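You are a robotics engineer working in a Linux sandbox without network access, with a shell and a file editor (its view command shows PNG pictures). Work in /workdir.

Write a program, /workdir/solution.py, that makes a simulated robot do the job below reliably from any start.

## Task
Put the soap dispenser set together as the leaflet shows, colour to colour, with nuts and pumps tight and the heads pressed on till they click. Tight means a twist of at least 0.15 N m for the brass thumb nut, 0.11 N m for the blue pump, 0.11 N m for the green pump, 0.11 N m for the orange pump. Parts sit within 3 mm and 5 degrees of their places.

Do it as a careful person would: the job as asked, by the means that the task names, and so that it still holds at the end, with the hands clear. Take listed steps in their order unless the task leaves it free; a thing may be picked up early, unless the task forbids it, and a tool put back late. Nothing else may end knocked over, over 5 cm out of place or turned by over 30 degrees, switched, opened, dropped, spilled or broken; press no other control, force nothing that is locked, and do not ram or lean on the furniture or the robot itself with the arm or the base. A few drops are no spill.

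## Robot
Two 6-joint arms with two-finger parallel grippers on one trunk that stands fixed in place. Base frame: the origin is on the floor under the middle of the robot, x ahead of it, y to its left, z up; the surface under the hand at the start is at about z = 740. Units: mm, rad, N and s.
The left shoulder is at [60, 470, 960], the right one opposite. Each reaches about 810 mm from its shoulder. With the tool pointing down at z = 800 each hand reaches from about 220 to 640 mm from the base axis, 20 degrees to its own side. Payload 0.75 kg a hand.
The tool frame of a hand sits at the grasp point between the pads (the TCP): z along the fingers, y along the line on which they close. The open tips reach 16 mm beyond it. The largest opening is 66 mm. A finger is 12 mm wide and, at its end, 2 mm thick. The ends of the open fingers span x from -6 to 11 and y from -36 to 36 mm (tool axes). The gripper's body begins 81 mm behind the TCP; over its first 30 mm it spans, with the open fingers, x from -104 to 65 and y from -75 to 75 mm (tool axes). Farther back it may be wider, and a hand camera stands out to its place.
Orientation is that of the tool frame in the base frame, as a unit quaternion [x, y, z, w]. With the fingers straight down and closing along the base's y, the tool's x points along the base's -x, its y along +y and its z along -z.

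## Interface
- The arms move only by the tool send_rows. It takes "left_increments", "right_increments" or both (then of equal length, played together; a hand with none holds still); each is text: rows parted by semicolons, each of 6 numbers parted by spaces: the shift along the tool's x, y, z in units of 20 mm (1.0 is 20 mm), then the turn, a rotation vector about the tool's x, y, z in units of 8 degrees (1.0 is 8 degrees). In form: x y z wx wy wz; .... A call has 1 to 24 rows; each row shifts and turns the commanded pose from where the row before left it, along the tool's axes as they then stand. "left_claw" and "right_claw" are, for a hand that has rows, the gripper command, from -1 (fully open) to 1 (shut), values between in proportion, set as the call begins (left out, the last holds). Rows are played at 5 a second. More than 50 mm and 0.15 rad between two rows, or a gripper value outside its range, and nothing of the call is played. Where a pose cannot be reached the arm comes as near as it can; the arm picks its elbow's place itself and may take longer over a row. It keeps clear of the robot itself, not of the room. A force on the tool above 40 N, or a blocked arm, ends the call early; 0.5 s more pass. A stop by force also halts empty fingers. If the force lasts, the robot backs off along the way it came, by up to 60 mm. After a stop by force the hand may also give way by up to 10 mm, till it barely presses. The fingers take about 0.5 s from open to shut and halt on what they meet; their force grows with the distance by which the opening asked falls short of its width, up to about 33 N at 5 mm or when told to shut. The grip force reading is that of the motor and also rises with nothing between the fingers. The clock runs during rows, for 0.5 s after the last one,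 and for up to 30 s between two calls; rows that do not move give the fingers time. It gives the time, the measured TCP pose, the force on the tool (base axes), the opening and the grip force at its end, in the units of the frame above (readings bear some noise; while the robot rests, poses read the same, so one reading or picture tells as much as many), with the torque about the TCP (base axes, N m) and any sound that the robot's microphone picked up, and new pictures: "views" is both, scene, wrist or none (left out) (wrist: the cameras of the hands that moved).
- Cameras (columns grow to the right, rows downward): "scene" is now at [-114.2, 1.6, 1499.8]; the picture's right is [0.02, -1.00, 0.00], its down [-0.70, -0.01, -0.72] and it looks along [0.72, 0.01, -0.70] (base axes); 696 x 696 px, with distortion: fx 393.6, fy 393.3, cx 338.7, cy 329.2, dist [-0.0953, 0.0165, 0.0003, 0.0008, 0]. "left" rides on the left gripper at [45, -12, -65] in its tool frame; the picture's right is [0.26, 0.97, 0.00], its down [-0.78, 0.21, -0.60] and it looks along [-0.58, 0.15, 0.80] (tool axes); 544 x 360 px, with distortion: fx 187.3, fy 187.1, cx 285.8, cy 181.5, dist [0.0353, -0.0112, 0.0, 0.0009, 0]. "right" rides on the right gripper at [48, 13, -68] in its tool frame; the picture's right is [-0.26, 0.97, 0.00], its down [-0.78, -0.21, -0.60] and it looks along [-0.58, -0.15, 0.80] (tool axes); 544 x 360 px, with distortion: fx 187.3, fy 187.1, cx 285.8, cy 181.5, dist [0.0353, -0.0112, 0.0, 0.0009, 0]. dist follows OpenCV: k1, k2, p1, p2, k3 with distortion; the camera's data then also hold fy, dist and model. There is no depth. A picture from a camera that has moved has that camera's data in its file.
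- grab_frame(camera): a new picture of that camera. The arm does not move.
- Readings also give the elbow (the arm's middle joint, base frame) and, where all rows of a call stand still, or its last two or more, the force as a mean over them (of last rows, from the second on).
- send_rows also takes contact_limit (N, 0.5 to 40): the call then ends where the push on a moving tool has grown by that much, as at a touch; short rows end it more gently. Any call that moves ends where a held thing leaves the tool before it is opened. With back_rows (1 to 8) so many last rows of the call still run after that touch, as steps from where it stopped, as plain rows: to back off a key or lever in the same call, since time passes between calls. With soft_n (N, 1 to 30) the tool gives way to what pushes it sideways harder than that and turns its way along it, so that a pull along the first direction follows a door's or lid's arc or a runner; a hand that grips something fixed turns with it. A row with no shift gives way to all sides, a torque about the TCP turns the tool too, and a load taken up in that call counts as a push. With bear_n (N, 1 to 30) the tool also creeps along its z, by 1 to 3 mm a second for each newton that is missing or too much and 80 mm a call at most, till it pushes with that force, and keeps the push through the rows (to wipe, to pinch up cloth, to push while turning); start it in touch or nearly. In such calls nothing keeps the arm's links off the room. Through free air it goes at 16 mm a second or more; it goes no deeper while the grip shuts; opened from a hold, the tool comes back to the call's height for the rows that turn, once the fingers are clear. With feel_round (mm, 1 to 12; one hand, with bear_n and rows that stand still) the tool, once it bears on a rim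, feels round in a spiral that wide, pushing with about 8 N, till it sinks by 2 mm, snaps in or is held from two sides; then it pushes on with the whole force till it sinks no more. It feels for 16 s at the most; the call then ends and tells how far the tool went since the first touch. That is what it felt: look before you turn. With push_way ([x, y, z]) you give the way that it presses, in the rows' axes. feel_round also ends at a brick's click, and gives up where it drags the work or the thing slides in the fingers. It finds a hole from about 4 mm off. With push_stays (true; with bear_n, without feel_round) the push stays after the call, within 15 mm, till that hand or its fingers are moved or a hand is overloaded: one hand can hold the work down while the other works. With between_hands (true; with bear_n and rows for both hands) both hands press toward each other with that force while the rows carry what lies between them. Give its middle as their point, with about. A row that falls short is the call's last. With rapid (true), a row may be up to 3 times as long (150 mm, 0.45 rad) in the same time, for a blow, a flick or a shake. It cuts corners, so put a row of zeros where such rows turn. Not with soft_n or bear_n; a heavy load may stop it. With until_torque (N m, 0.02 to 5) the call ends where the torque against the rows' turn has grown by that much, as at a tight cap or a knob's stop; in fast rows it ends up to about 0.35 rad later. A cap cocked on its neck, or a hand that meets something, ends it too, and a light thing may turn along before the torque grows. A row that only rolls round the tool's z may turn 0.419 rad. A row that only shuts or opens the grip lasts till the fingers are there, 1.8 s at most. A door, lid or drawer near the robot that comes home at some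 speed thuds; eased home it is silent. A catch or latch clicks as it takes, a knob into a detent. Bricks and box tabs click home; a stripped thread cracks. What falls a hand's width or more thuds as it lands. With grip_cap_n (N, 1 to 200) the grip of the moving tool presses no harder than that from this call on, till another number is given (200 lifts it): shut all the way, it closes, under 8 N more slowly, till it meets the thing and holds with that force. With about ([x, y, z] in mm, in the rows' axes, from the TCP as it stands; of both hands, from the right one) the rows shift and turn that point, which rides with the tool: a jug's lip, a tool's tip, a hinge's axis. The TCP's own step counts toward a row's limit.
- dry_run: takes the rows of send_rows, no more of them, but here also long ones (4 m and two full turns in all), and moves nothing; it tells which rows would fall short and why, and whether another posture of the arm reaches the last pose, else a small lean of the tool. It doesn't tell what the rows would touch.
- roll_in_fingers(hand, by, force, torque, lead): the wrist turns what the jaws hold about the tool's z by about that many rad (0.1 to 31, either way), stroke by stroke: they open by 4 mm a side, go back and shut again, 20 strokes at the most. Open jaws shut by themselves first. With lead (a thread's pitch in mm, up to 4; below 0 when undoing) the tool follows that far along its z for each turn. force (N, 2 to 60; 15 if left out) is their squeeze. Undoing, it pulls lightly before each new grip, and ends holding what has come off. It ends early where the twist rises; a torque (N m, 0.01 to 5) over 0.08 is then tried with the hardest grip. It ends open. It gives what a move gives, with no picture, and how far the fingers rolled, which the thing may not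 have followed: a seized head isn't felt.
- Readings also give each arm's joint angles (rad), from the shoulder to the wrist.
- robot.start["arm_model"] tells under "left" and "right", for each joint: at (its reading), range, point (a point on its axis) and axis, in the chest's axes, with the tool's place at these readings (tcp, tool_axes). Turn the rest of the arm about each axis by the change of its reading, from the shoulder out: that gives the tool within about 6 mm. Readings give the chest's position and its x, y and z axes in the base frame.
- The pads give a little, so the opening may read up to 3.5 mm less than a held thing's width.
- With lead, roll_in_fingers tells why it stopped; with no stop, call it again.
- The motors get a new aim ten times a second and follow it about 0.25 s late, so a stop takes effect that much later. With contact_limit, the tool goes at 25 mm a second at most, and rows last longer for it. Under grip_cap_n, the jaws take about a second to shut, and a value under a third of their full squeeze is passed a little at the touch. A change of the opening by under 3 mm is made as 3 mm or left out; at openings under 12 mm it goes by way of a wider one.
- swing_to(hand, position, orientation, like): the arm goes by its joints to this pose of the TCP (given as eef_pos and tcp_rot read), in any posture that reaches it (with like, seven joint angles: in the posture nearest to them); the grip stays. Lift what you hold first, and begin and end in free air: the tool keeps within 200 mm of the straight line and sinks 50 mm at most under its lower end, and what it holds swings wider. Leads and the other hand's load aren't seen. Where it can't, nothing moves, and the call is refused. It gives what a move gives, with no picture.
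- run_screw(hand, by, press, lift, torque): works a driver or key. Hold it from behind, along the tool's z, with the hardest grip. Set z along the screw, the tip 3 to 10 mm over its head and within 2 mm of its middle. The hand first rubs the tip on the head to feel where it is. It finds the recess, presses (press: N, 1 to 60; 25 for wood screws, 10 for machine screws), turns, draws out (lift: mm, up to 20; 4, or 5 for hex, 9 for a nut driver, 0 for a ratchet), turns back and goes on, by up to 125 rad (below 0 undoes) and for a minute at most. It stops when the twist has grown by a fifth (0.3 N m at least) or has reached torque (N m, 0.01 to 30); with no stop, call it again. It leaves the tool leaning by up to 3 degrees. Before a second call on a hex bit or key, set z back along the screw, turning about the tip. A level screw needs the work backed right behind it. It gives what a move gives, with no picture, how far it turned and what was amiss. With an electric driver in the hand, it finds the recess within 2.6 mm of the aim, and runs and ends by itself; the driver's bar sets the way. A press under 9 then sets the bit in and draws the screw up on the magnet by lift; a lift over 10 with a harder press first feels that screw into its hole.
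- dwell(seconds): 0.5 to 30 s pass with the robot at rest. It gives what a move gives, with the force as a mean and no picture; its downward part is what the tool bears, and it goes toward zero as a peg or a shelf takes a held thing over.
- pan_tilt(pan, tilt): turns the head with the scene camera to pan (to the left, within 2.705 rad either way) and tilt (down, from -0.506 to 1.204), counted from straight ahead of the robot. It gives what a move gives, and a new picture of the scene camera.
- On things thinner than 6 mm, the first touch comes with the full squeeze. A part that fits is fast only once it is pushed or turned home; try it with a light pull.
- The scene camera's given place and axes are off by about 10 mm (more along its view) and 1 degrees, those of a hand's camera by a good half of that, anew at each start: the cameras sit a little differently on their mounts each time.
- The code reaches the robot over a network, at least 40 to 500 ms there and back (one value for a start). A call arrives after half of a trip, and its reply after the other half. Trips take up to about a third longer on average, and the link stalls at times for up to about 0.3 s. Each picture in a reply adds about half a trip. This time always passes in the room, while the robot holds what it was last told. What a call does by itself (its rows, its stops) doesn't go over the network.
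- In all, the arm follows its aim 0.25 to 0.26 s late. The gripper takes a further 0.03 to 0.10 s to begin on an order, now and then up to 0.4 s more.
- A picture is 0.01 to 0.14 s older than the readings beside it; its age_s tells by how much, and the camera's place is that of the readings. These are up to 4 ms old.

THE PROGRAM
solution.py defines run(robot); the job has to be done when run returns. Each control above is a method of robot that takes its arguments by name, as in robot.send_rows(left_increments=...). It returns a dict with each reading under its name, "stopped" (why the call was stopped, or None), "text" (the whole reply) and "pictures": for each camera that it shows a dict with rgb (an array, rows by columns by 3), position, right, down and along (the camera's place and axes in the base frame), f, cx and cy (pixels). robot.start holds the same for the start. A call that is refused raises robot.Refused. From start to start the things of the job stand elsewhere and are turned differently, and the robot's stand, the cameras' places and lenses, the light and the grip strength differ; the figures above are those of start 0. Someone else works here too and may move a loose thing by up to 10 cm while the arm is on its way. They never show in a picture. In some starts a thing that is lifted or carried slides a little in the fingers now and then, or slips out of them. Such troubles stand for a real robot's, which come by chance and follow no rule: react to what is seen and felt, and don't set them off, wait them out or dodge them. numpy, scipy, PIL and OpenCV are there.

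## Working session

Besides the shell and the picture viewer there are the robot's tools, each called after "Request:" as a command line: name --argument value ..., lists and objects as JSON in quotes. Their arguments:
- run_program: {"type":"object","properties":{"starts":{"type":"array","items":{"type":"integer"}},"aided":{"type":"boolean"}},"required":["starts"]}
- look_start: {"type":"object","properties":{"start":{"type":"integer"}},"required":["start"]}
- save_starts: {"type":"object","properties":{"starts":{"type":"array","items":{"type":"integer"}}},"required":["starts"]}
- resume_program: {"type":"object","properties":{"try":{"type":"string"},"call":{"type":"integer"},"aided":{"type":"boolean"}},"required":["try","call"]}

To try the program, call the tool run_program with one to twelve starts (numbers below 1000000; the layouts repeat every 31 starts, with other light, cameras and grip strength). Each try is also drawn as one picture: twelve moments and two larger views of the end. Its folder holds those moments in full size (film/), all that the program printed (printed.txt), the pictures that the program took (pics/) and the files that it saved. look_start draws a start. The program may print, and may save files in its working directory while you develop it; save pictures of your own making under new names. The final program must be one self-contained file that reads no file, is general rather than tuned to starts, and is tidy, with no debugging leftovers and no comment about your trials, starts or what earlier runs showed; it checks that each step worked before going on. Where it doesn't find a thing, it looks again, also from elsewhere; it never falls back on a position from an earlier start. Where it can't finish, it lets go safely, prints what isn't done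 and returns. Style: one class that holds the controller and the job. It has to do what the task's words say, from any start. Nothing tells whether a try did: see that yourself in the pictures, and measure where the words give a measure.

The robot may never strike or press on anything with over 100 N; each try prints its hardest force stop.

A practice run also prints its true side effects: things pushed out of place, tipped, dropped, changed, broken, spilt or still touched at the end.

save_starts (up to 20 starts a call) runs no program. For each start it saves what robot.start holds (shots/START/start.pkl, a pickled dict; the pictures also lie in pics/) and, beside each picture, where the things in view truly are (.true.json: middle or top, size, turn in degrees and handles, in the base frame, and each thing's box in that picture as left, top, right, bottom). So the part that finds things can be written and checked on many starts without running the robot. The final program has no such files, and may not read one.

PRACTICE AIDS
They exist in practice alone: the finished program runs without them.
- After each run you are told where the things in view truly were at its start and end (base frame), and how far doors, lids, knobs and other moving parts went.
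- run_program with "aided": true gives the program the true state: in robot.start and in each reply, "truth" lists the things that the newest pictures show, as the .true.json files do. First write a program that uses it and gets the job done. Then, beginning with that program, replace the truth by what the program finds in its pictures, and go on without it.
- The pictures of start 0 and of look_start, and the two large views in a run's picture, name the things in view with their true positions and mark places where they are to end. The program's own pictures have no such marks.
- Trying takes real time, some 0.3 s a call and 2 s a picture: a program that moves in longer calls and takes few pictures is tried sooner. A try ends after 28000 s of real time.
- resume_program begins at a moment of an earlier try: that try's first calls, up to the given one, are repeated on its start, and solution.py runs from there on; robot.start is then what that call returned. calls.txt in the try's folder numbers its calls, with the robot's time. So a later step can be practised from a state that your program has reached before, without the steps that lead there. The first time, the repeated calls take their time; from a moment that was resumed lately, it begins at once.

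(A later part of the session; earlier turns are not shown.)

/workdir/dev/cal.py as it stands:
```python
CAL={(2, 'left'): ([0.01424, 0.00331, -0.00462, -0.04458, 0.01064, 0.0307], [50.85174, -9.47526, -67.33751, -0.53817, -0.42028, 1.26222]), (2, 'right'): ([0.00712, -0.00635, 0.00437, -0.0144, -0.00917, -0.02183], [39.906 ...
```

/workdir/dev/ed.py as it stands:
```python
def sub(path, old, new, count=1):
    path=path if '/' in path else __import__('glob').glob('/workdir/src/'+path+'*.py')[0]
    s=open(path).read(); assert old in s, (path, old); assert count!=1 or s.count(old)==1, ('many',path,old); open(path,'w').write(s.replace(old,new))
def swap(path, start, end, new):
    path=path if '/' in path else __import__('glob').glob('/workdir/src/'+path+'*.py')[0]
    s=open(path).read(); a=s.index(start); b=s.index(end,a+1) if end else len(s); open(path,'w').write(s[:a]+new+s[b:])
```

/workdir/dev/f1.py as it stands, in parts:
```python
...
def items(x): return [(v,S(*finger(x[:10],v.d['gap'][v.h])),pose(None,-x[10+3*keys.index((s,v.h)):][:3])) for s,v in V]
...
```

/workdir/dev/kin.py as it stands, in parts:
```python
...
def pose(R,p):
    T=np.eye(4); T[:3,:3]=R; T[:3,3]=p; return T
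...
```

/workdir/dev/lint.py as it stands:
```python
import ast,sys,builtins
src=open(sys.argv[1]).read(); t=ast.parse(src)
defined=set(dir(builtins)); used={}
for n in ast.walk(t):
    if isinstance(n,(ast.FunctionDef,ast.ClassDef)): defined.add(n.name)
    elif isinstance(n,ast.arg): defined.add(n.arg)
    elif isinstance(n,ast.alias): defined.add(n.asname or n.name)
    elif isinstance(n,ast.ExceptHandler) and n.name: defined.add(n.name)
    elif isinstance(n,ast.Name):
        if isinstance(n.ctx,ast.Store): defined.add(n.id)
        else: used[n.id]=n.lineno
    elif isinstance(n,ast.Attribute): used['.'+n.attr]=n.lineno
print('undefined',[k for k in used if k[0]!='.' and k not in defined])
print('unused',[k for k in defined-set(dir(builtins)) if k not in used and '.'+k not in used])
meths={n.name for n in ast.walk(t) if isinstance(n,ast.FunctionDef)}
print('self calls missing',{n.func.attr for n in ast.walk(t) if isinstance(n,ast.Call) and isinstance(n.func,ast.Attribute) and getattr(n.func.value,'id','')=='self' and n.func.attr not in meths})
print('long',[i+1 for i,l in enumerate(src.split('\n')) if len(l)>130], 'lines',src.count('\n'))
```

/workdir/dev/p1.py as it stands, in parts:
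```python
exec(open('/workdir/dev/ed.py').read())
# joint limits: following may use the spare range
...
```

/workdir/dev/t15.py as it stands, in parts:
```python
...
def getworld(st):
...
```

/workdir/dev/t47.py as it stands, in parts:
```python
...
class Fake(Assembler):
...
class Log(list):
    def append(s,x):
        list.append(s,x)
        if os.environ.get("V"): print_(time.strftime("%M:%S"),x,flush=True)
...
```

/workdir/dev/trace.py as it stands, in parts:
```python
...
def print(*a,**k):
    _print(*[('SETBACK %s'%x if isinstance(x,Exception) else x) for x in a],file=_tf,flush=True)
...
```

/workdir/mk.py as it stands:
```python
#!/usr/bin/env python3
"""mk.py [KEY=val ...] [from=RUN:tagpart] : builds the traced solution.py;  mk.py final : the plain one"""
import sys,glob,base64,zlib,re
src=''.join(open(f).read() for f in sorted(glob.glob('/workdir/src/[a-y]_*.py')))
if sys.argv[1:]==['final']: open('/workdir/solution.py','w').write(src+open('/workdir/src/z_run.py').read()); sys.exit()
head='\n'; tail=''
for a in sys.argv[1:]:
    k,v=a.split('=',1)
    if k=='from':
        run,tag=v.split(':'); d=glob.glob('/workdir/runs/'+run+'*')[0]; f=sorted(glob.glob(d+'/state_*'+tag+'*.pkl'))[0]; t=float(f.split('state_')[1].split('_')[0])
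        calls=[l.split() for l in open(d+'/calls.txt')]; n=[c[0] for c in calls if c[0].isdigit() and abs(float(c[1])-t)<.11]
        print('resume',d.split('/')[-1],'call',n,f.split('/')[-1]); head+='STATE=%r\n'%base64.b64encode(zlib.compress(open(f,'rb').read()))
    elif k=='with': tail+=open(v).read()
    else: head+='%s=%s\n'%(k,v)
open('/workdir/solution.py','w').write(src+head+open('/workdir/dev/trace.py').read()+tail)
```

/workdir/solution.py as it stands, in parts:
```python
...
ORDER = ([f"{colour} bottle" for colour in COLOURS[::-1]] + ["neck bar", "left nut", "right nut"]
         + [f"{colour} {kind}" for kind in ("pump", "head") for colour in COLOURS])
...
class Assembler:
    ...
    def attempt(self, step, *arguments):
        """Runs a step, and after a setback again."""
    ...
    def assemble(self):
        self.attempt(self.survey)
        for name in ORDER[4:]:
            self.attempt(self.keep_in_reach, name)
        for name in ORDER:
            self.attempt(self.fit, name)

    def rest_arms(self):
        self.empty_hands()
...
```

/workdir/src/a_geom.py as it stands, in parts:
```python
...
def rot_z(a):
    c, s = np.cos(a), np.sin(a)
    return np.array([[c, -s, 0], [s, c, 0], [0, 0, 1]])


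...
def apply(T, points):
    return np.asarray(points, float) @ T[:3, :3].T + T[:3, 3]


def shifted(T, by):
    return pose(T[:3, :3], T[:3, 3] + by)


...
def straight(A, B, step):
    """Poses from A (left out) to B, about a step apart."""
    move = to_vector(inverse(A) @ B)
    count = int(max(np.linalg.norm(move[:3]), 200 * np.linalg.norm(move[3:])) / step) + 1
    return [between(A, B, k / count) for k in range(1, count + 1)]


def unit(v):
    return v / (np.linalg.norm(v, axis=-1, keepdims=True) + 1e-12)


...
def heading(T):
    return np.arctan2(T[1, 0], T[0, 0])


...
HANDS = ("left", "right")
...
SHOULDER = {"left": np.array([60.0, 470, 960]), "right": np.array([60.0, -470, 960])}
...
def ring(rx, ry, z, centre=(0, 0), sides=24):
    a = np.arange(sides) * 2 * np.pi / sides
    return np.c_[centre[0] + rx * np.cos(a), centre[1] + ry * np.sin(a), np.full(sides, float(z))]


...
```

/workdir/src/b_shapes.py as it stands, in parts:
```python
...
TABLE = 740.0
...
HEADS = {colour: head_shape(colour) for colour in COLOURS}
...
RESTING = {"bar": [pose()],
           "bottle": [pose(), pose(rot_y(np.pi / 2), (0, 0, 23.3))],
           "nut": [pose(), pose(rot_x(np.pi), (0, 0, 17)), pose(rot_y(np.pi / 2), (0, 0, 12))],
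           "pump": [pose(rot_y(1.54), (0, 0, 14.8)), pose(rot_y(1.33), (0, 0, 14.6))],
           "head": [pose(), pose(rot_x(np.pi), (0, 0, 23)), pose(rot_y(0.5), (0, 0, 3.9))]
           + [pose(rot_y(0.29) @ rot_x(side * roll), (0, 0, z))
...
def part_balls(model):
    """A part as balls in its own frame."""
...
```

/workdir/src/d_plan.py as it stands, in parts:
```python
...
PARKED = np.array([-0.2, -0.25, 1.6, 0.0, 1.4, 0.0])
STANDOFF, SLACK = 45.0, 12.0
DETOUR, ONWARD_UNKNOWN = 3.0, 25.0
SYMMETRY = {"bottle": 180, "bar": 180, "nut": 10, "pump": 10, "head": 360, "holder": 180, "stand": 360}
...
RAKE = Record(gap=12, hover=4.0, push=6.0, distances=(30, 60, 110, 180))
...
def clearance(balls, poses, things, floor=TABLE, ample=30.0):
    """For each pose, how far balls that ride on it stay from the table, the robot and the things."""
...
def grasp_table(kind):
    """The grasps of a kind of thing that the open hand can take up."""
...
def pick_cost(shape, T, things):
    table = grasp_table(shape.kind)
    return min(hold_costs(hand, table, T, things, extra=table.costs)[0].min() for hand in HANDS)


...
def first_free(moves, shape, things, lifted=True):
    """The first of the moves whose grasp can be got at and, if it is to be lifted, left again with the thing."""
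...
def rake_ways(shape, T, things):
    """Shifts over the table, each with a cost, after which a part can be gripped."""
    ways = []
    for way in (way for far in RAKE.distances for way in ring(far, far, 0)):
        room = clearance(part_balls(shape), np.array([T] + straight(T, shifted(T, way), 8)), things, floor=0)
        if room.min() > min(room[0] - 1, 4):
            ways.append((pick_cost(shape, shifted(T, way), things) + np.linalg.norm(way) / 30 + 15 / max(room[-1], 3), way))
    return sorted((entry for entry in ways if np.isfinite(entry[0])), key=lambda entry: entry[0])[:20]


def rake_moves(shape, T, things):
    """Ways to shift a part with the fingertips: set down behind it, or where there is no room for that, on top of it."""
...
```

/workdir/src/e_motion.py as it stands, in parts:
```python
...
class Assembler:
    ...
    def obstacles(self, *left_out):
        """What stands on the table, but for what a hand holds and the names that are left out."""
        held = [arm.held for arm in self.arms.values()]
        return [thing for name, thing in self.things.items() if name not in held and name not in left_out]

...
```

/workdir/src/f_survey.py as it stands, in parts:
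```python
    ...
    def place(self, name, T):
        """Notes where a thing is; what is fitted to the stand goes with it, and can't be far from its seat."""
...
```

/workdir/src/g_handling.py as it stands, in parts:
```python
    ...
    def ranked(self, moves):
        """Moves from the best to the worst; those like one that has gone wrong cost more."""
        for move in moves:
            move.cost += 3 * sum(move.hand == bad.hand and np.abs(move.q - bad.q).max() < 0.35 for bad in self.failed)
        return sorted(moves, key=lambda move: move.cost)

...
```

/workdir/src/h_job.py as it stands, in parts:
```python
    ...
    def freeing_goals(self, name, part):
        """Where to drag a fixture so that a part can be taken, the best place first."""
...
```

View /workdir/v/m3.png

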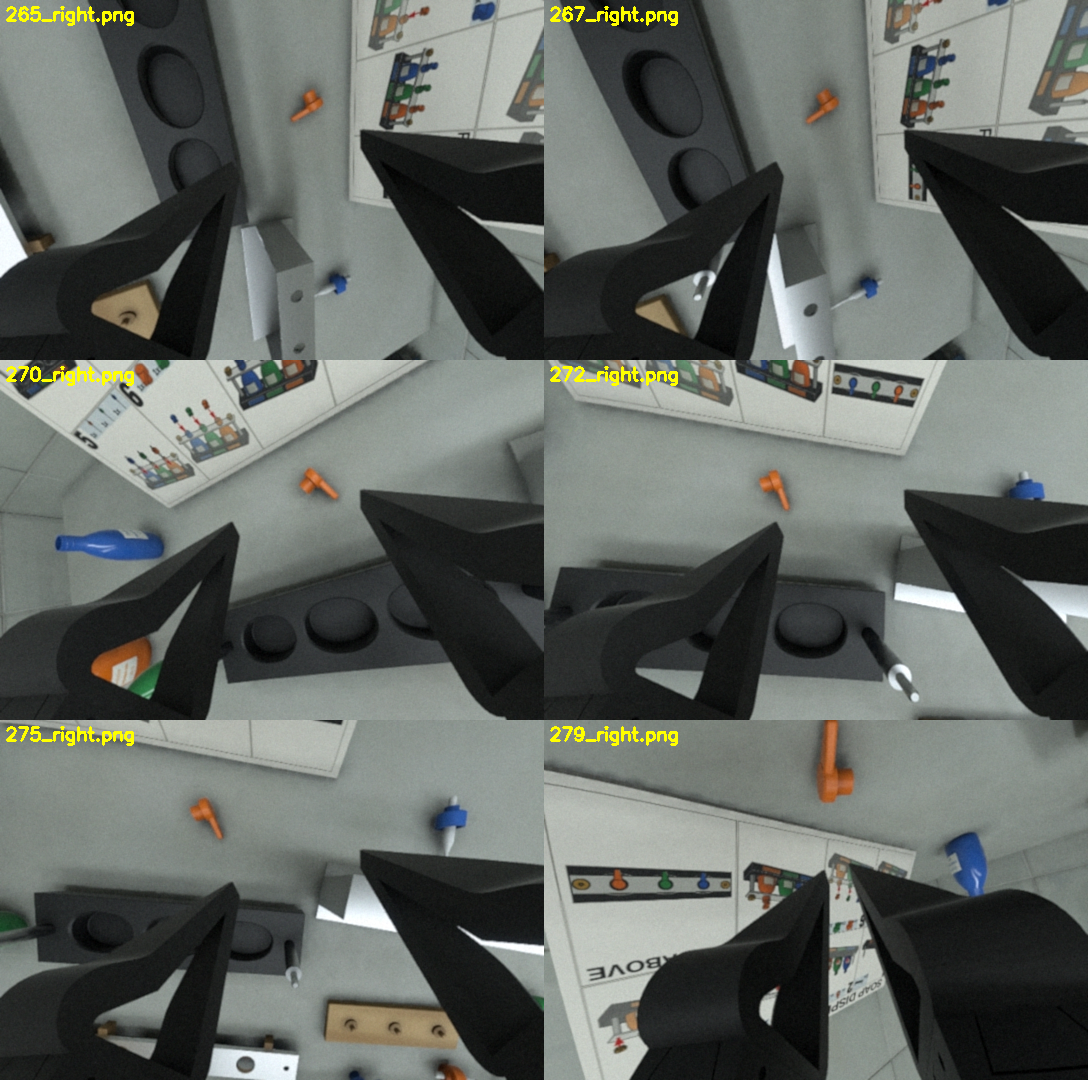

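```bash
cd /workdir && export OMP_NUM_THREADS=1 OPENBLAS_NUM_THREADS=1 && cat > dev/t64.py <<'E'
exec(open('/workdir/dev/t47.py').read().split('print_=print')[0])
class Log(list): pass
x=Fake(getworld(17),np.random.default_rng(1)); x.things=getworld(17)
print({k:(v.T[:3,3].round().tolist(),round(np.degrees(heading(v.T)))) for k,v in x.things.items() if k in('leaflet','stand','pump holder')})
S=HEADS['orange']; th=x.obstacles('orange head')
def at(rest,p,yaw):
    T=pose(rot_z(np.radians(yaw)),(0,0,TABLE))@RESTING['head'][rest]; m=apply(T,S.middle); return shifted(T,np.r_[np.array(p)-m[:2],0])
for rest,p,yaw in ((3,(590,21),-160),(4,(590,21),-160),(5,(590,21),-160),(6,(590,21),-160),(1,(680,-95),-100)):
    T=at(rest,p,yaw); t=time.time(); x.things['orange head'].T=T
    w=rake_ways(S,T,th); mv=rake_moves(S,T,th); f=first_free(x.ranked(mv),S,th,False)
    print(rest,'stem',(-T[:3,2]).round(1),'pick %.1f'%pick_cost(S,T,th),'ways',[(round(float(c)),v[:2].round().tolist()) for c,v in w[:8]],len(w),'moves',len(mv),f and (f.hand,round(f.cost,1),f.way.round(),f.push),'t%.1f'%(time.time()-t))
    print('   without stand %.1f, leaflet %.1f'%(pick_cost(S,T,x.obstacles('orange head','stand')),pick_cost(S,T,x.obstacles('orange head','leaflet'))), len(x.freeing_goals('stand','orange head')))
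E
python dev/t64.py
```

```text
{'stand': ([468.0, -1.0, 740.0], 0), 'leaflet': ([702.0, 22.0, 741.0], -3), 'pump holder': ([528.0, -288.0, 741.0], -6)}
3 stem [ 0.3 -0.9 -0. ] pick 11.2 ways [(10, [15.0, 26.0]), (10, [8.0, 29.0]), (11, [21.0, 21.0]), (11, [16.0, 58.0]), (11, [30.0, 52.0]), (11, [0.0, 30.0]), (12, [26.0, 15.0]), (13, [28.0, 106.0])] 14 moves 105 ('left', np.float64(13.8), array([19., 33.,  0.]), 0) t4.6
   without stand 8.6, leaflet 11.2 25
4 stem [-0.3  0.9 -0. ] pick 3.6 ways [(4, [0.0, 30.0]), (4, [8.0, 29.0]), (4, [-21.0, 21.0]), (4, [-8.0, 29.0]), (4, [-26.0, 15.0]), (4, [-15.0, 26.0]), (4, [-29.0, 8.0]), (5, [16.0, 58.0])] 20 moves 202 ('left', np.float64(8.6), array([19., 33.,  0.]), 0) t4.3
   without stand 3.4, leaflet 3.6 20
5 stem [ 0.4 -0.8 -0.4] pick inf ways [(10, [8.0, 29.0]), (10, [21.0, 21.0]), (10, [15.0, 26.0]), (10, [-15.0, 26.0]), (10, [26.0, 15.0]), (10, [-8.0, 29.0]), (11, [0.0, 30.0]), (11, [0.0, 60.0])] 18 moves 144 ('left', np.float64(13.7), array([19., 33.,  0.]), 0) t3.7
   without stand 8.3, leaflet inf 18
6 stem [-0.2  0.9 -0.4] pick inf ways [] 0 moves 0 None t0.9
   without stand inf, leaflet inf 0
1 stem [ 0. -0.  1.] pick 4.0 ways [(3, [-30.0, 0.0]), (3, [-29.0, -8.0]), (4, [-29.0, 8.0]), (4, [-26.0, 15.0]), (4, [-26.0, -15.0]), (4, [-52.0, 30.0]), (4, [-58.0, 16.0]), (5, [-21.0, 21.0])] 20 moves 61 ('right', np.float64(13.3), array([-26.,  15.,   0.]), 6.0) t1.8
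   without stand 4.0, leaflet 4.0 18
```

```bash
cd /workdir && export OMP_NUM_THREADS=1 OPENBLAS_NUM_THREADS=1 && cat > dev/t65.py <<'E'
exec(open('/workdir/dev/t47.py').read().split('print_=print')[0])
S=HEADS['orange']
def at(rest,p,yaw):
    T=pose(rot_z(np.radians(yaw)),(0,0,TABLE))@RESTING['head'][rest]; m=apply(T,S.middle); return shifted(T,np.r_[np.array(p)-m[:2],0])
tb=grasp_table('head'); print(len(tb.poses))
for rest in range(7):
    T=at(rest,(400,200),0); print('rest',rest,'mid z',(apply(T,S.middle)[2]-740).round(1),'bbox mid',(apply(T,(11.2,0,11.5))[2]-740).round(1),'lowest',(apply(T,S.corners)[:,2].min()-740).round(1))
    for p in ((400,200),(500,50),(560,20),(590,21),(620,0),(590,130)):
        print('   ',p,' '.join('%4.0f'%pick_cost(S,at(rest,p,yaw),[]) for yaw in range(-180,180,30)))
E
python dev/t65.py
```

```text
2638
rest 0 mid z 15.0 bbox mid 11.5 lowest 0.0
    (400, 200)    1    1    1    1    1    1    1    1    1    1    1    1
    (500, 50)    1    1    1    1    1    1    1    1    1    1    1    1
    (560, 20)    2    2    1    2    1    1    2    2    2    2    1    1
    (590, 21)    2    4    4    3    1    1    2    3    3    4    1    2
    (620, 0)    7    6    7    7    5    4    7    4    5    7    7    6
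    (590, 130)    1    2    4    2    1    1    1    2    4    2    1    1
rest 1 mid z 8.0 bbox mid 11.5 lowest 0.0
    (400, 200)    1    1    1    1    1    1    1    1    1    1    1    1
    (500, 50)    1    1    1    1    1    1    1    1    1    1    1    1
    (560, 20)    1    1    1    1    1    1    1    1    1    1    1    1
    (590, 21)    1    1    1    1    3    3    1    1    1    1    3    3
    (620, 0)  inf    5    4    4    4    4  inf    4    4    4    4    5
    (590, 130)    1    1    1    1    1    1    1    1    1    1    1    2
rest 2 mid z 14.9 bbox mid 8.6 lowest 0.0
    (400, 200)    1    1    1    1    1    1    1    1    1    1    1    1
    (500, 50)    1    1    1    1    1    1    1    1    1    1    1    1
    (560, 20)    2    1    1    2    1    1    2    1    1    2    1    1
    (590, 21)    3    3    3    2    1    1    2    3    3    4    1    2
    (620, 0)    9    5    6    9    4    4    5    4    4    9    6    5
    (590, 130)    1    2    3    2    1    1    1    2    4    2    1    1
rest 3 mid z 11.7 bbox mid 9.8 lowest -0.1
    (400, 200)    2    2    2    2    2    2    2    2    2    2    2    2
    (500, 50)    4    9    9    8    7    3    2    2    2    2    2    2
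    (560, 20)   11    8    8  inf    9    9    4    2    2    4    2    2
    (590, 21)  inf    9    9  inf   10  inf  inf    2    2  inf    4    5
    (620, 0)  inf  inf  inf  inf  inf  inf  inf  inf  inf  inf  inf  inf
    (590, 130)    9    8   10    8  inf    5    3    2    2    2    5  inf
rest 4 mid z 11.7 bbox mid 9.8 lowest -0.1
    (400, 200)    2    2    2    2    2    2    2    2    2    2    2    2
    (500, 50)    2    2    2    2    2    2    4    9    9    9    9    8
    (560, 20)  inf    2    2    4    2    2  inf    8    8    9    9    9
    (590, 21)  inf    2    2    6    4    5  inf    9    8  inf   11   10
    (620, 0)  inf  inf  inf  inf  inf  inf  inf  inf  inf  inf  inf  inf
    (590, 130)    3    2    2    2    3    7   11    8   10    8   10  inf
rest 5 mid z 11.6 bbox mid 8.4 lowest -0.1
    (400, 200)    8    8    8    8    8    8    8    8    8    8    8    8
    (500, 50)    8    8    8    8    8    8  inf  inf  inf  inf  inf    9
    (560, 20)    8    8    8  inf    9    9  inf  inf  inf  inf  inf  inf
    (590, 21)  inf    8    8  inf   10  inf  inf  inf  inf  inf  inf  inf
    (620, 0)  inf  inf  inf  inf   11  inf  inf  inf  inf  inf  inf  inf
    (590, 130)    8    8    8    8  inf  inf  inf  inf  inf  inf  inf  inf
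rest 6 mid z 11.6 bbox mid 8.4 lowest -0.1
    (400, 200)    8    8    8    8    8    8    8    8    8    8    8    8
    (500, 50)    8  inf  inf  inf  inf  inf    8    8    8    8    8    8
    (560, 20)  inf  inf  inf  inf  inf  inf  inf    8    8    8    9    9
    (590, 21)  inf  inf  inf  inf  inf  inf  inf    9    8    9  inf   10
    (620, 0)  inf  inf  inf  inf  inf  inf  inf  inf   11  inf  inf  inf
    (590, 130)  inf  inf  inf  inf  inf  inf  inf    8    8    8    8  inf
```

```bash
cd /workdir && export OMP_NUM_THREADS=1 OPENBLAS_NUM_THREADS=1 && cat dev/off.py && cat > dev/t66.py <<'E'
# t66.py : random far head poses; how often does make_way/rake get to a pick
exec(open('/workdir/dev/t47.py').read().split('print_=print')[0])
class Log(list): pass
S=HEADS['orange']
def at(rest,p,yaw):
    T=pose(rot_z(np.radians(yaw)),(0,0,TABLE))@RESTING['head'][rest]; m=apply(T,S.middle); return shifted(T,np.r_[np.array(p)-m[:2],0])
def one(k):
    rng=np.random.default_rng(k); n=17 if k<2 else int(rng.integers(31)); x=Fake(getworld(n),rng); th=x.obstacles('orange head'); st=x.things['stand'].T
    for _ in range(200):
        T=at(6,(590,21),-160+20*k) if k<2 else at(int(rng.integers(1,7)),apply(st,(rng.uniform(60,220),rng.uniform(-180,180),0))[:2],rng.uniform(-180,180))
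        if clearance(part_balls(S),T[None],th,floor=0)[0]>2 and not np.isfinite(pick_cost(S,T,th)): break
    else: return '%d none'%k
    out=['%d L%d %s'%(k,n,T[:2,3].round())]; t0=time.time()
    for i in range(6):
        if np.isfinite(pick_cost(S,T,th)): out.append('OK'); break
        f=first_free(x.ranked(rake_moves(S,T,th)),S,th,False)
        if not f: out.append('STUCK'); break
        out.append('%s%s c%.0f p%d'%(f.hand[0],f.way[:2].round(),f.cost,f.push)); T=shifted(T,f.way-(0 if f.push else 8*unit(f.way)))
    else: out.append('LOOP')
    return ' '.join(out)+' t%.0f'%(time.time()-t0)
from multiprocessing import Pool
with Pool(2) as p: print('\n'.join(p.map(one,range(int(sys.argv[1])),1)))
E
time python dev/t66.py 26
```

```text
import pickle,sys,glob,time,json
for f in sorted(glob.glob('/workdir/src/[a-y]_*.py')): pass
exec(''.join(open(f).read() for f in sorted(glob.glob('/workdir/src/[a-y]_*.py')))+open('/workdir/dev/cal.py').read()+open('/workdir/dev/lab.py').read())
np.set_printoptions(suppress=True,linewidth=190,precision=2)
def load(run): return pickle.load(open(glob.glob('/workdir/runs/'+run+'*/log.pkl')[0],'rb'))
def thaw(V):
    for v in V: v.rgb=v.rgb.astype('float32'); v.layers={}
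    return V
def truth(start): return json.load(open(glob.glob('/workdir/shots/%d/pics/*scene.true.json'%start)[0]))['things']
def image(v): return (255*(v.rgb[...,::-1].clip(0,255)/255)**.8).astype('uint8')
def overlay(v,items,scale=1.25,tag=''):
    im=cv2.resize(image(v),None,fx=scale,fy=scale,interpolation=cv2.INTER_CUBIC)
    for s,T in items:
        try: P,px,n,c=outline(v,s,T,spacing=3)
        except ValueError: continue
        for p in ((px+.5)*scale-.5).round().astype(int): cv2.circle(im,tuple(map(int,p)),0,(255,0,255),-1)
    cv2.putText(im,tag,(5,14),0,.5,(0,0,255)); return im
def draw(v,s,T,scale=3,pad=15,size=None,tag=''):
    P,px,n,c=outline(v,s,T,spacing=2); im=image(v)
    if not len(px): return np.zeros((10,10,3),'uint8')
    a=np.maximum(px.min(0)-pad,0).astype(int); b=(px.max(0)+pad).astype(int); im=im[a[1]:b[1],a[0]:b[0]]
    if size: scale=size/max(im.shape[:2])
    im=cv2.resize(im,None,fx=scale,fy=scale,interpolation=cv2.INTER_CUBIC)
    for p in ((px-a+.5)*scale-.5).round().astype(int): cv2.circle(im,tuple(map(int,p)),0,(255,0,255),-1)
    cv2.putText(im,tag,(3,12),0,.4,(0,0,255)); return im
def grid(ims,n,out='/workdir/v/m.png'):
    ims=list(ims); h=max(i.shape[0] for i in ims); w=max(i.shape[1] for i in ims)
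    ims=[np.pad(i,((0,h-i.shape[0]),(0,w-i.shape[1]),(0,0))) for i in ims]; ims+=[ims[0]*0]*(-len(ims)%n)
    cv2.imwrite(out,np.vstack([np.hstack(ims[i:i+n]) for i in range(0,len(ims),n)]))
0 L17 [591.  36.] STUCK t1
1 L17 [586.  35.] STUCK t0
2 L25 [645. -59.] STUCK t1
3 L25 [615.  71.] l[-15.  26.] c16 p6 OK t1
4 L22 [604.  57.] STUCK t1
5 L20 [674.  -4.] STUCK t1
6 L13 [706. -56.] STUCK t1
7 L29 [633.  21.] l[-10. -37.] c18 p0 OK t1
8 L22 [529.  30.] l[ 0. 68.] c16 p0 OK t1
9 L13 [583. -29.] l[ 28. 106.] c16 p6 OK t1
10 L24 [639. 190.] l[-34.  59.] c14 p0 OK t1
11 L4 [727. 150.] l[-30.  52.] c17 p6 OK t1
12 L18 [545. -43.] STUCK t0
13 L27 [606. 100.] l[ 49. 182.] c14 p0 OK t1
14 L4 [575. 237.] l[  0. 180.] c25 p6 OK t1
15 L28 [ 645. -142.] r[-10. -37.] c18 p0 OK t1
16 L16 [580. -30.] r[18. 66.] c20 p0 OK t1
17 L22 [624. 104.] STUCK t0
18 L27 [624. -57.] r[ -8. -29.] c15 p6 OK t1
19 L18 [620. -26.] STUCK t0
20 L27 [618.  76.] STUCK t0
21 L9 [578. -39.] STUCK t0
22 L23 [673. 172.] STUCK t0
23 L1 [566.  49.] STUCK t0
24 L11 [ 698. -129.] STUCK t0
25 L15 [650. 184.] l[16. 58.] c13 p6 OK t1
real	0m11.537s
user	0m21.649s
sys	0m0.159s
```

```bash
cd /workdir && export OMP_NUM_THREADS=1 OPENBLAS_NUM_THREADS=1 && python - <<'E'
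exec(open('dev/ed.py').read())
sub('d','''    """Shifts over the table, each with a cost, after which a part can be gripped."""
    ways = []
    for way in (way for far in RAKE.distances for way in ring(far, far, 0)):
        room = clearance(part_balls(shape), np.array([T] + straight(T, shifted(T, way), 8)), things, floor=0)
        if room.min() > min(room[0] - 1, 4):
            ways.append((pick_cost(shape, shifted(T, way), things) + np.linalg.norm(way) / 30 + 15 / max(room[-1], 3), way))
    return sorted((entry for entry in ways if np.isfinite(entry[0])), key=lambda entry: entry[0])[:20]
''','''    """Shifts over the table, each with a cost, after which a part can be gripped or at least needs less of a stretch."""
    def stretch(place):
        return max(min(np.linalg.norm((place[:3, 3] - SHOULDER[hand])[:2]) for hand in HANDS), EASY_REACH)

    ways = []
    for way in (way for far in RAKE.distances for way in ring(far, far, 0)):
        end = shifted(T, way)
        room = clearance(part_balls(shape), np.array([T] + straight(T, end, 8)), things, floor=0)
        if room.min() > min(room[0] - 1, 4):
            gain = stretch(T) - stretch(end)
            onward = min(pick_cost(shape, end, things), 2 * ONWARD_UNKNOWN - gain / 10 if gain > 15 else np.inf)
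            ways.append((onward + np.linalg.norm(way) / 30 + 15 / max(room[-1], 3), way))
    return sorted((entry for entry in ways if np.isfinite(entry[0])), key=lambda entry: entry[0])[:20]
''')
sub('d','''STANDOFF, SLACK = 45.0, 12.0
''','''STANDOFF, SLACK, EASY_REACH = 45.0, 12.0, 480.0
''')
E
sed -i "s/if not f: out.append('STUCK'); break/if not f: out.append('STUCK ways %d moves %d'%(len(rake_ways(S,T,th)),len(rake_moves(S,T,th)))); break/" dev/t66.py; time python dev/t66.py 26; grep -n "def ring" -A6 src/a_geom.py
```

```text
0 L17 [591.  36.] l[-28. 106.] c54 p6 l[  0. 188.] c19 p0 OK t4
1 L17 [586.  35.] l[-28. 106.] c53 p6 l[-31. 114.] c20 p0 OK t4
2 L25 [645. -59.] r[-21. -21.] c57 p6 r[ 16. -58.] c15 p6 OK t2
3 L25 [615.  71.] l[-15.  26.] c16 p6 OK t2
4 L22 [604.  57.] l[-19.  33.] c53 p0 l[-18.  66.] c53 p0 STUCK ways 0 moves 0 t6
5 L20 [674.  -4.] STUCK ways 20 moves 0 t1
6 L13 [706. -56.] STUCK ways 20 moves 0 t2
7 L29 [633.  21.] l[-10. -37.] c18 p0 OK t1
8 L22 [529.  30.] l[ 0. 68.] c16 p0 OK t1
9 L13 [583. -29.] l[ 28. 106.] c16 p6 OK t1
10 L24 [639. 190.] l[-34.  59.] c14 p0 OK t1
11 L4 [727. 150.] l[-30.  52.] c17 p6 OK t1
12 L18 [545. -43.] l[  0. 180.] c61 p6 l[-18.  66.] c51 p0 l[  0. 188.] c18 p0 OK t6
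13 L27 [606. 100.] l[ 49. 182.] c14 p0 OK t2
14 L4 [575. 237.] l[  0. 180.] c25 p6 OK t1
15 L28 [ 645. -142.] r[-10. -37.] c18 p0 OK t2
16 L16 [580. -30.] r[18. 66.] c20 p0 OK t4
17 L22 [624. 104.] l[-31. 114.] c53 p0 l[-34.  59.] c50 p0 l[-37.  10.] c51 p0 l[-27.  27.] c54 p0 STUCK ways 0 moves 0 t10
18 L27 [624. -57.] r[ -8. -29.] c15 p6 OK t1
19 L18 [620. -26.] r[-48.  48.] c57 p0 l[ 0. 68.] c54 p0 l[-18.  66.] c15 p0 OK t7
20 L27 [618.  76.] l[-15.  26.] c55 p6 l[ 0. 68.] c55 p0 l[-10.  37.] c57 p0 STUCK ways 0 moves 0 t5
21 L9 [578. -39.] r[-18. -66.] c53 p0 r[-27. -27.] c52 p0 r[-33. -19.] c52 p0 r[-10. -37.] c53 p0 r[-30.   0.] c59 p6 STUCK ways 0 moves 0 t9
22 L23 [673. 172.] STUCK ways 13 moves 0 t1
23 L1 [566.  49.] l[-19.  33.] c54 p0 l[ 0. 68.] c52 p0 l[-10.  37.] c55 p0 l[16. 58.] c18 p6 OK t5
24 L11 [ 698. -129.] STUCK ways 0 moves 0 t1
25 L15 [650. 184.] l[16. 58.] c13 p6 OK t1
231:def ring(rx, ry, z, centre=(0, 0), sides=24):
232-    a = np.arange(sides) * 2 * np.pi / sides
233-    return np.c_[centre[0] + rx * np.cos(a), centre[1] + ry * np.sin(a), np.full(sides, float(z))]
234-
235-
236-def lathe(profile, colour, centre=(0, 0), sides=24):
237-    """A piece about the z axis from rows of (z, radius) or (z, x radius, y radius)."""
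real	0m43.431s
user	1m25.191s
sys	0m0.295s
```

```bash
cd /workdir && export OMP_NUM_THREADS=1 OPENBLAS_NUM_THREADS=1 && python - <<'E'
exec(open('dev/ed.py').read())
sub('d','''2 * ONWARD_UNKNOWN - gain / 10 if gain > 15 else np.inf)''','''2 * ONWARD_UNKNOWN - gain / 10 if gain > 15 and room[-1] > 25 else np.inf)''')
E
time python dev/t66.py 26 | grep -v "c1. p. OK t[12]$"
```

```text
0 L17 [591.  36.] l[  0. 180.] c54 p6 l[-31. 114.] c15 p0 OK t5
1 L17 [586.  35.] l[-28. 106.] c53 p6 l[-31. 114.] c20 p0 OK t3
4 L22 [604.  57.] l[-19.  33.] c53 p0 l[ 0. 38.] c53 p0 STUCK ways 0 moves 0 t3
5 L20 [674.  -4.] STUCK ways 12 moves 0 t1
6 L13 [706. -56.] STUCK ways 20 moves 0 t2
12 L18 [545. -43.] STUCK ways 4 moves 0 t1
14 L4 [575. 237.] l[  0. 180.] c25 p6 OK t1
16 L16 [580. -30.] r[18. 66.] c20 p0 OK t2
17 L22 [624. 104.] l[-31. 114.] c53 p0 l[-34.  59.] c50 p0 STUCK ways 0 moves 0 t6
19 L18 [620. -26.] r[-48.  48.] c57 p0 l[ -0. -68.] c55 p0 STUCK ways 4 moves 0 t5
20 L27 [618.  76.] l[-8. 29.] c56 p6 l[18. 66.] c55 p0 STUCK ways 0 moves 0 t3
21 L9 [578. -39.] STUCK ways 0 moves 0 t1
22 L23 [673. 172.] STUCK ways 6 moves 0 t1
23 L1 [566.  49.] l[ 0. 30.] c56 p6 STUCK ways 0 moves 0 t2
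24 L11 [ 698. -129.] STUCK ways 0 moves 0 t1
real	0m28.313s
user	0m55.161s
sys	0m0.265s
```

```bash
cd /workdir && export OMP_NUM_THREADS=1 OPENBLAS_NUM_THREADS=1 && python - <<'E'
exec(open('dev/ed.py').read())
sub('d','''if gain > 15 and room[-1] > 25 else np.inf)''','''if gain > 15 else np.inf)''')
sub('h','''        for name in ORDER[4:]:
            self.attempt(self.keep_in_reach, name)
''','''        for name in ORDER[4:]:
            try:
                self.attempt(self.keep_in_reach, name)
            except Setback:
                self.attempt(self.recover)
''')
E
./mk.py final && python dev/lint.py solution.py && diff bak/solution_079.py solution.py; timeout 240 python dev/t47.py 1 17 21 26 30 | cut -c1-260; cp -r src bak/src_081; cp solution.py bak/solution_081.py
```

```text
undefined []
unused ['__init__', '_', 'run']
self calls missing set()
long [] lines 2608
885c885
< STANDOFF, SLACK = 45.0, 12.0
---
> STANDOFF, SLACK, EASY_REACH = 45.0, 12.0, 480.0
1303c1303,1306
<     """Shifts over the table, each with a cost, after which a part can be gripped."""
---
>     """Shifts over the table, each with a cost, after which a part can be gripped or at least needs less of a stretch."""
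>     def stretch(place):
>         return max(min(np.linalg.norm((place[:3, 3] - SHOULDER[hand])[:2]) for hand in HANDS), EASY_REACH)
> 
1306c1309,1310
<         room = clearance(part_balls(shape), np.array([T] + straight(T, shifted(T, way), 8)), things, floor=0)
---
>         end = shifted(T, way)
>         room = clearance(part_balls(shape), np.array([T] + straight(T, end, 8)), things, floor=0)
1308c1312,1314
<             ways.append((pick_cost(shape, shifted(T, way), things) + np.linalg.norm(way) / 30 + 15 / max(room[-1], 3), way))
---
>             gain = stretch(T) - stretch(end)
>             onward = min(pick_cost(shape, end, things), 2 * ONWARD_UNKNOWN - gain / 10 if gain > 15 else np.inf)
>             ways.append((onward + np.linalg.norm(way) / 30 + 15 / max(room[-1], 3), way))
2571c2577,2580
<             self.attempt(self.keep_in_reach, name)
---
>             try:
>                 self.attempt(self.keep_in_reach, name)
>             except Setback:
>                 self.attempt(self.recover)
17 t39 pick o head c15 w26; lay8 o head; lay9 b pump; !The set is put together.
26 t34 lay9 b pump; turn g pump c9 t30 a-123; lay7 b head; !The set is put together.
21 t79 pick g pump c17 w4; lay9 g pump; lay8 b pump; DRAG holder [ 51. -86.] 17; pick o pump c23 w8; lay10 o pump; turn right nut c11 t40 a-85; lay7 b head; pick g head c16 w48; lay7 g head; DRAG holder [-42.  78.] -15; !The set is put together.
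30 t67 lay7 o head; lay5 o bottle; lay8 right nut; lay8 g pump; !The set is put together.
```

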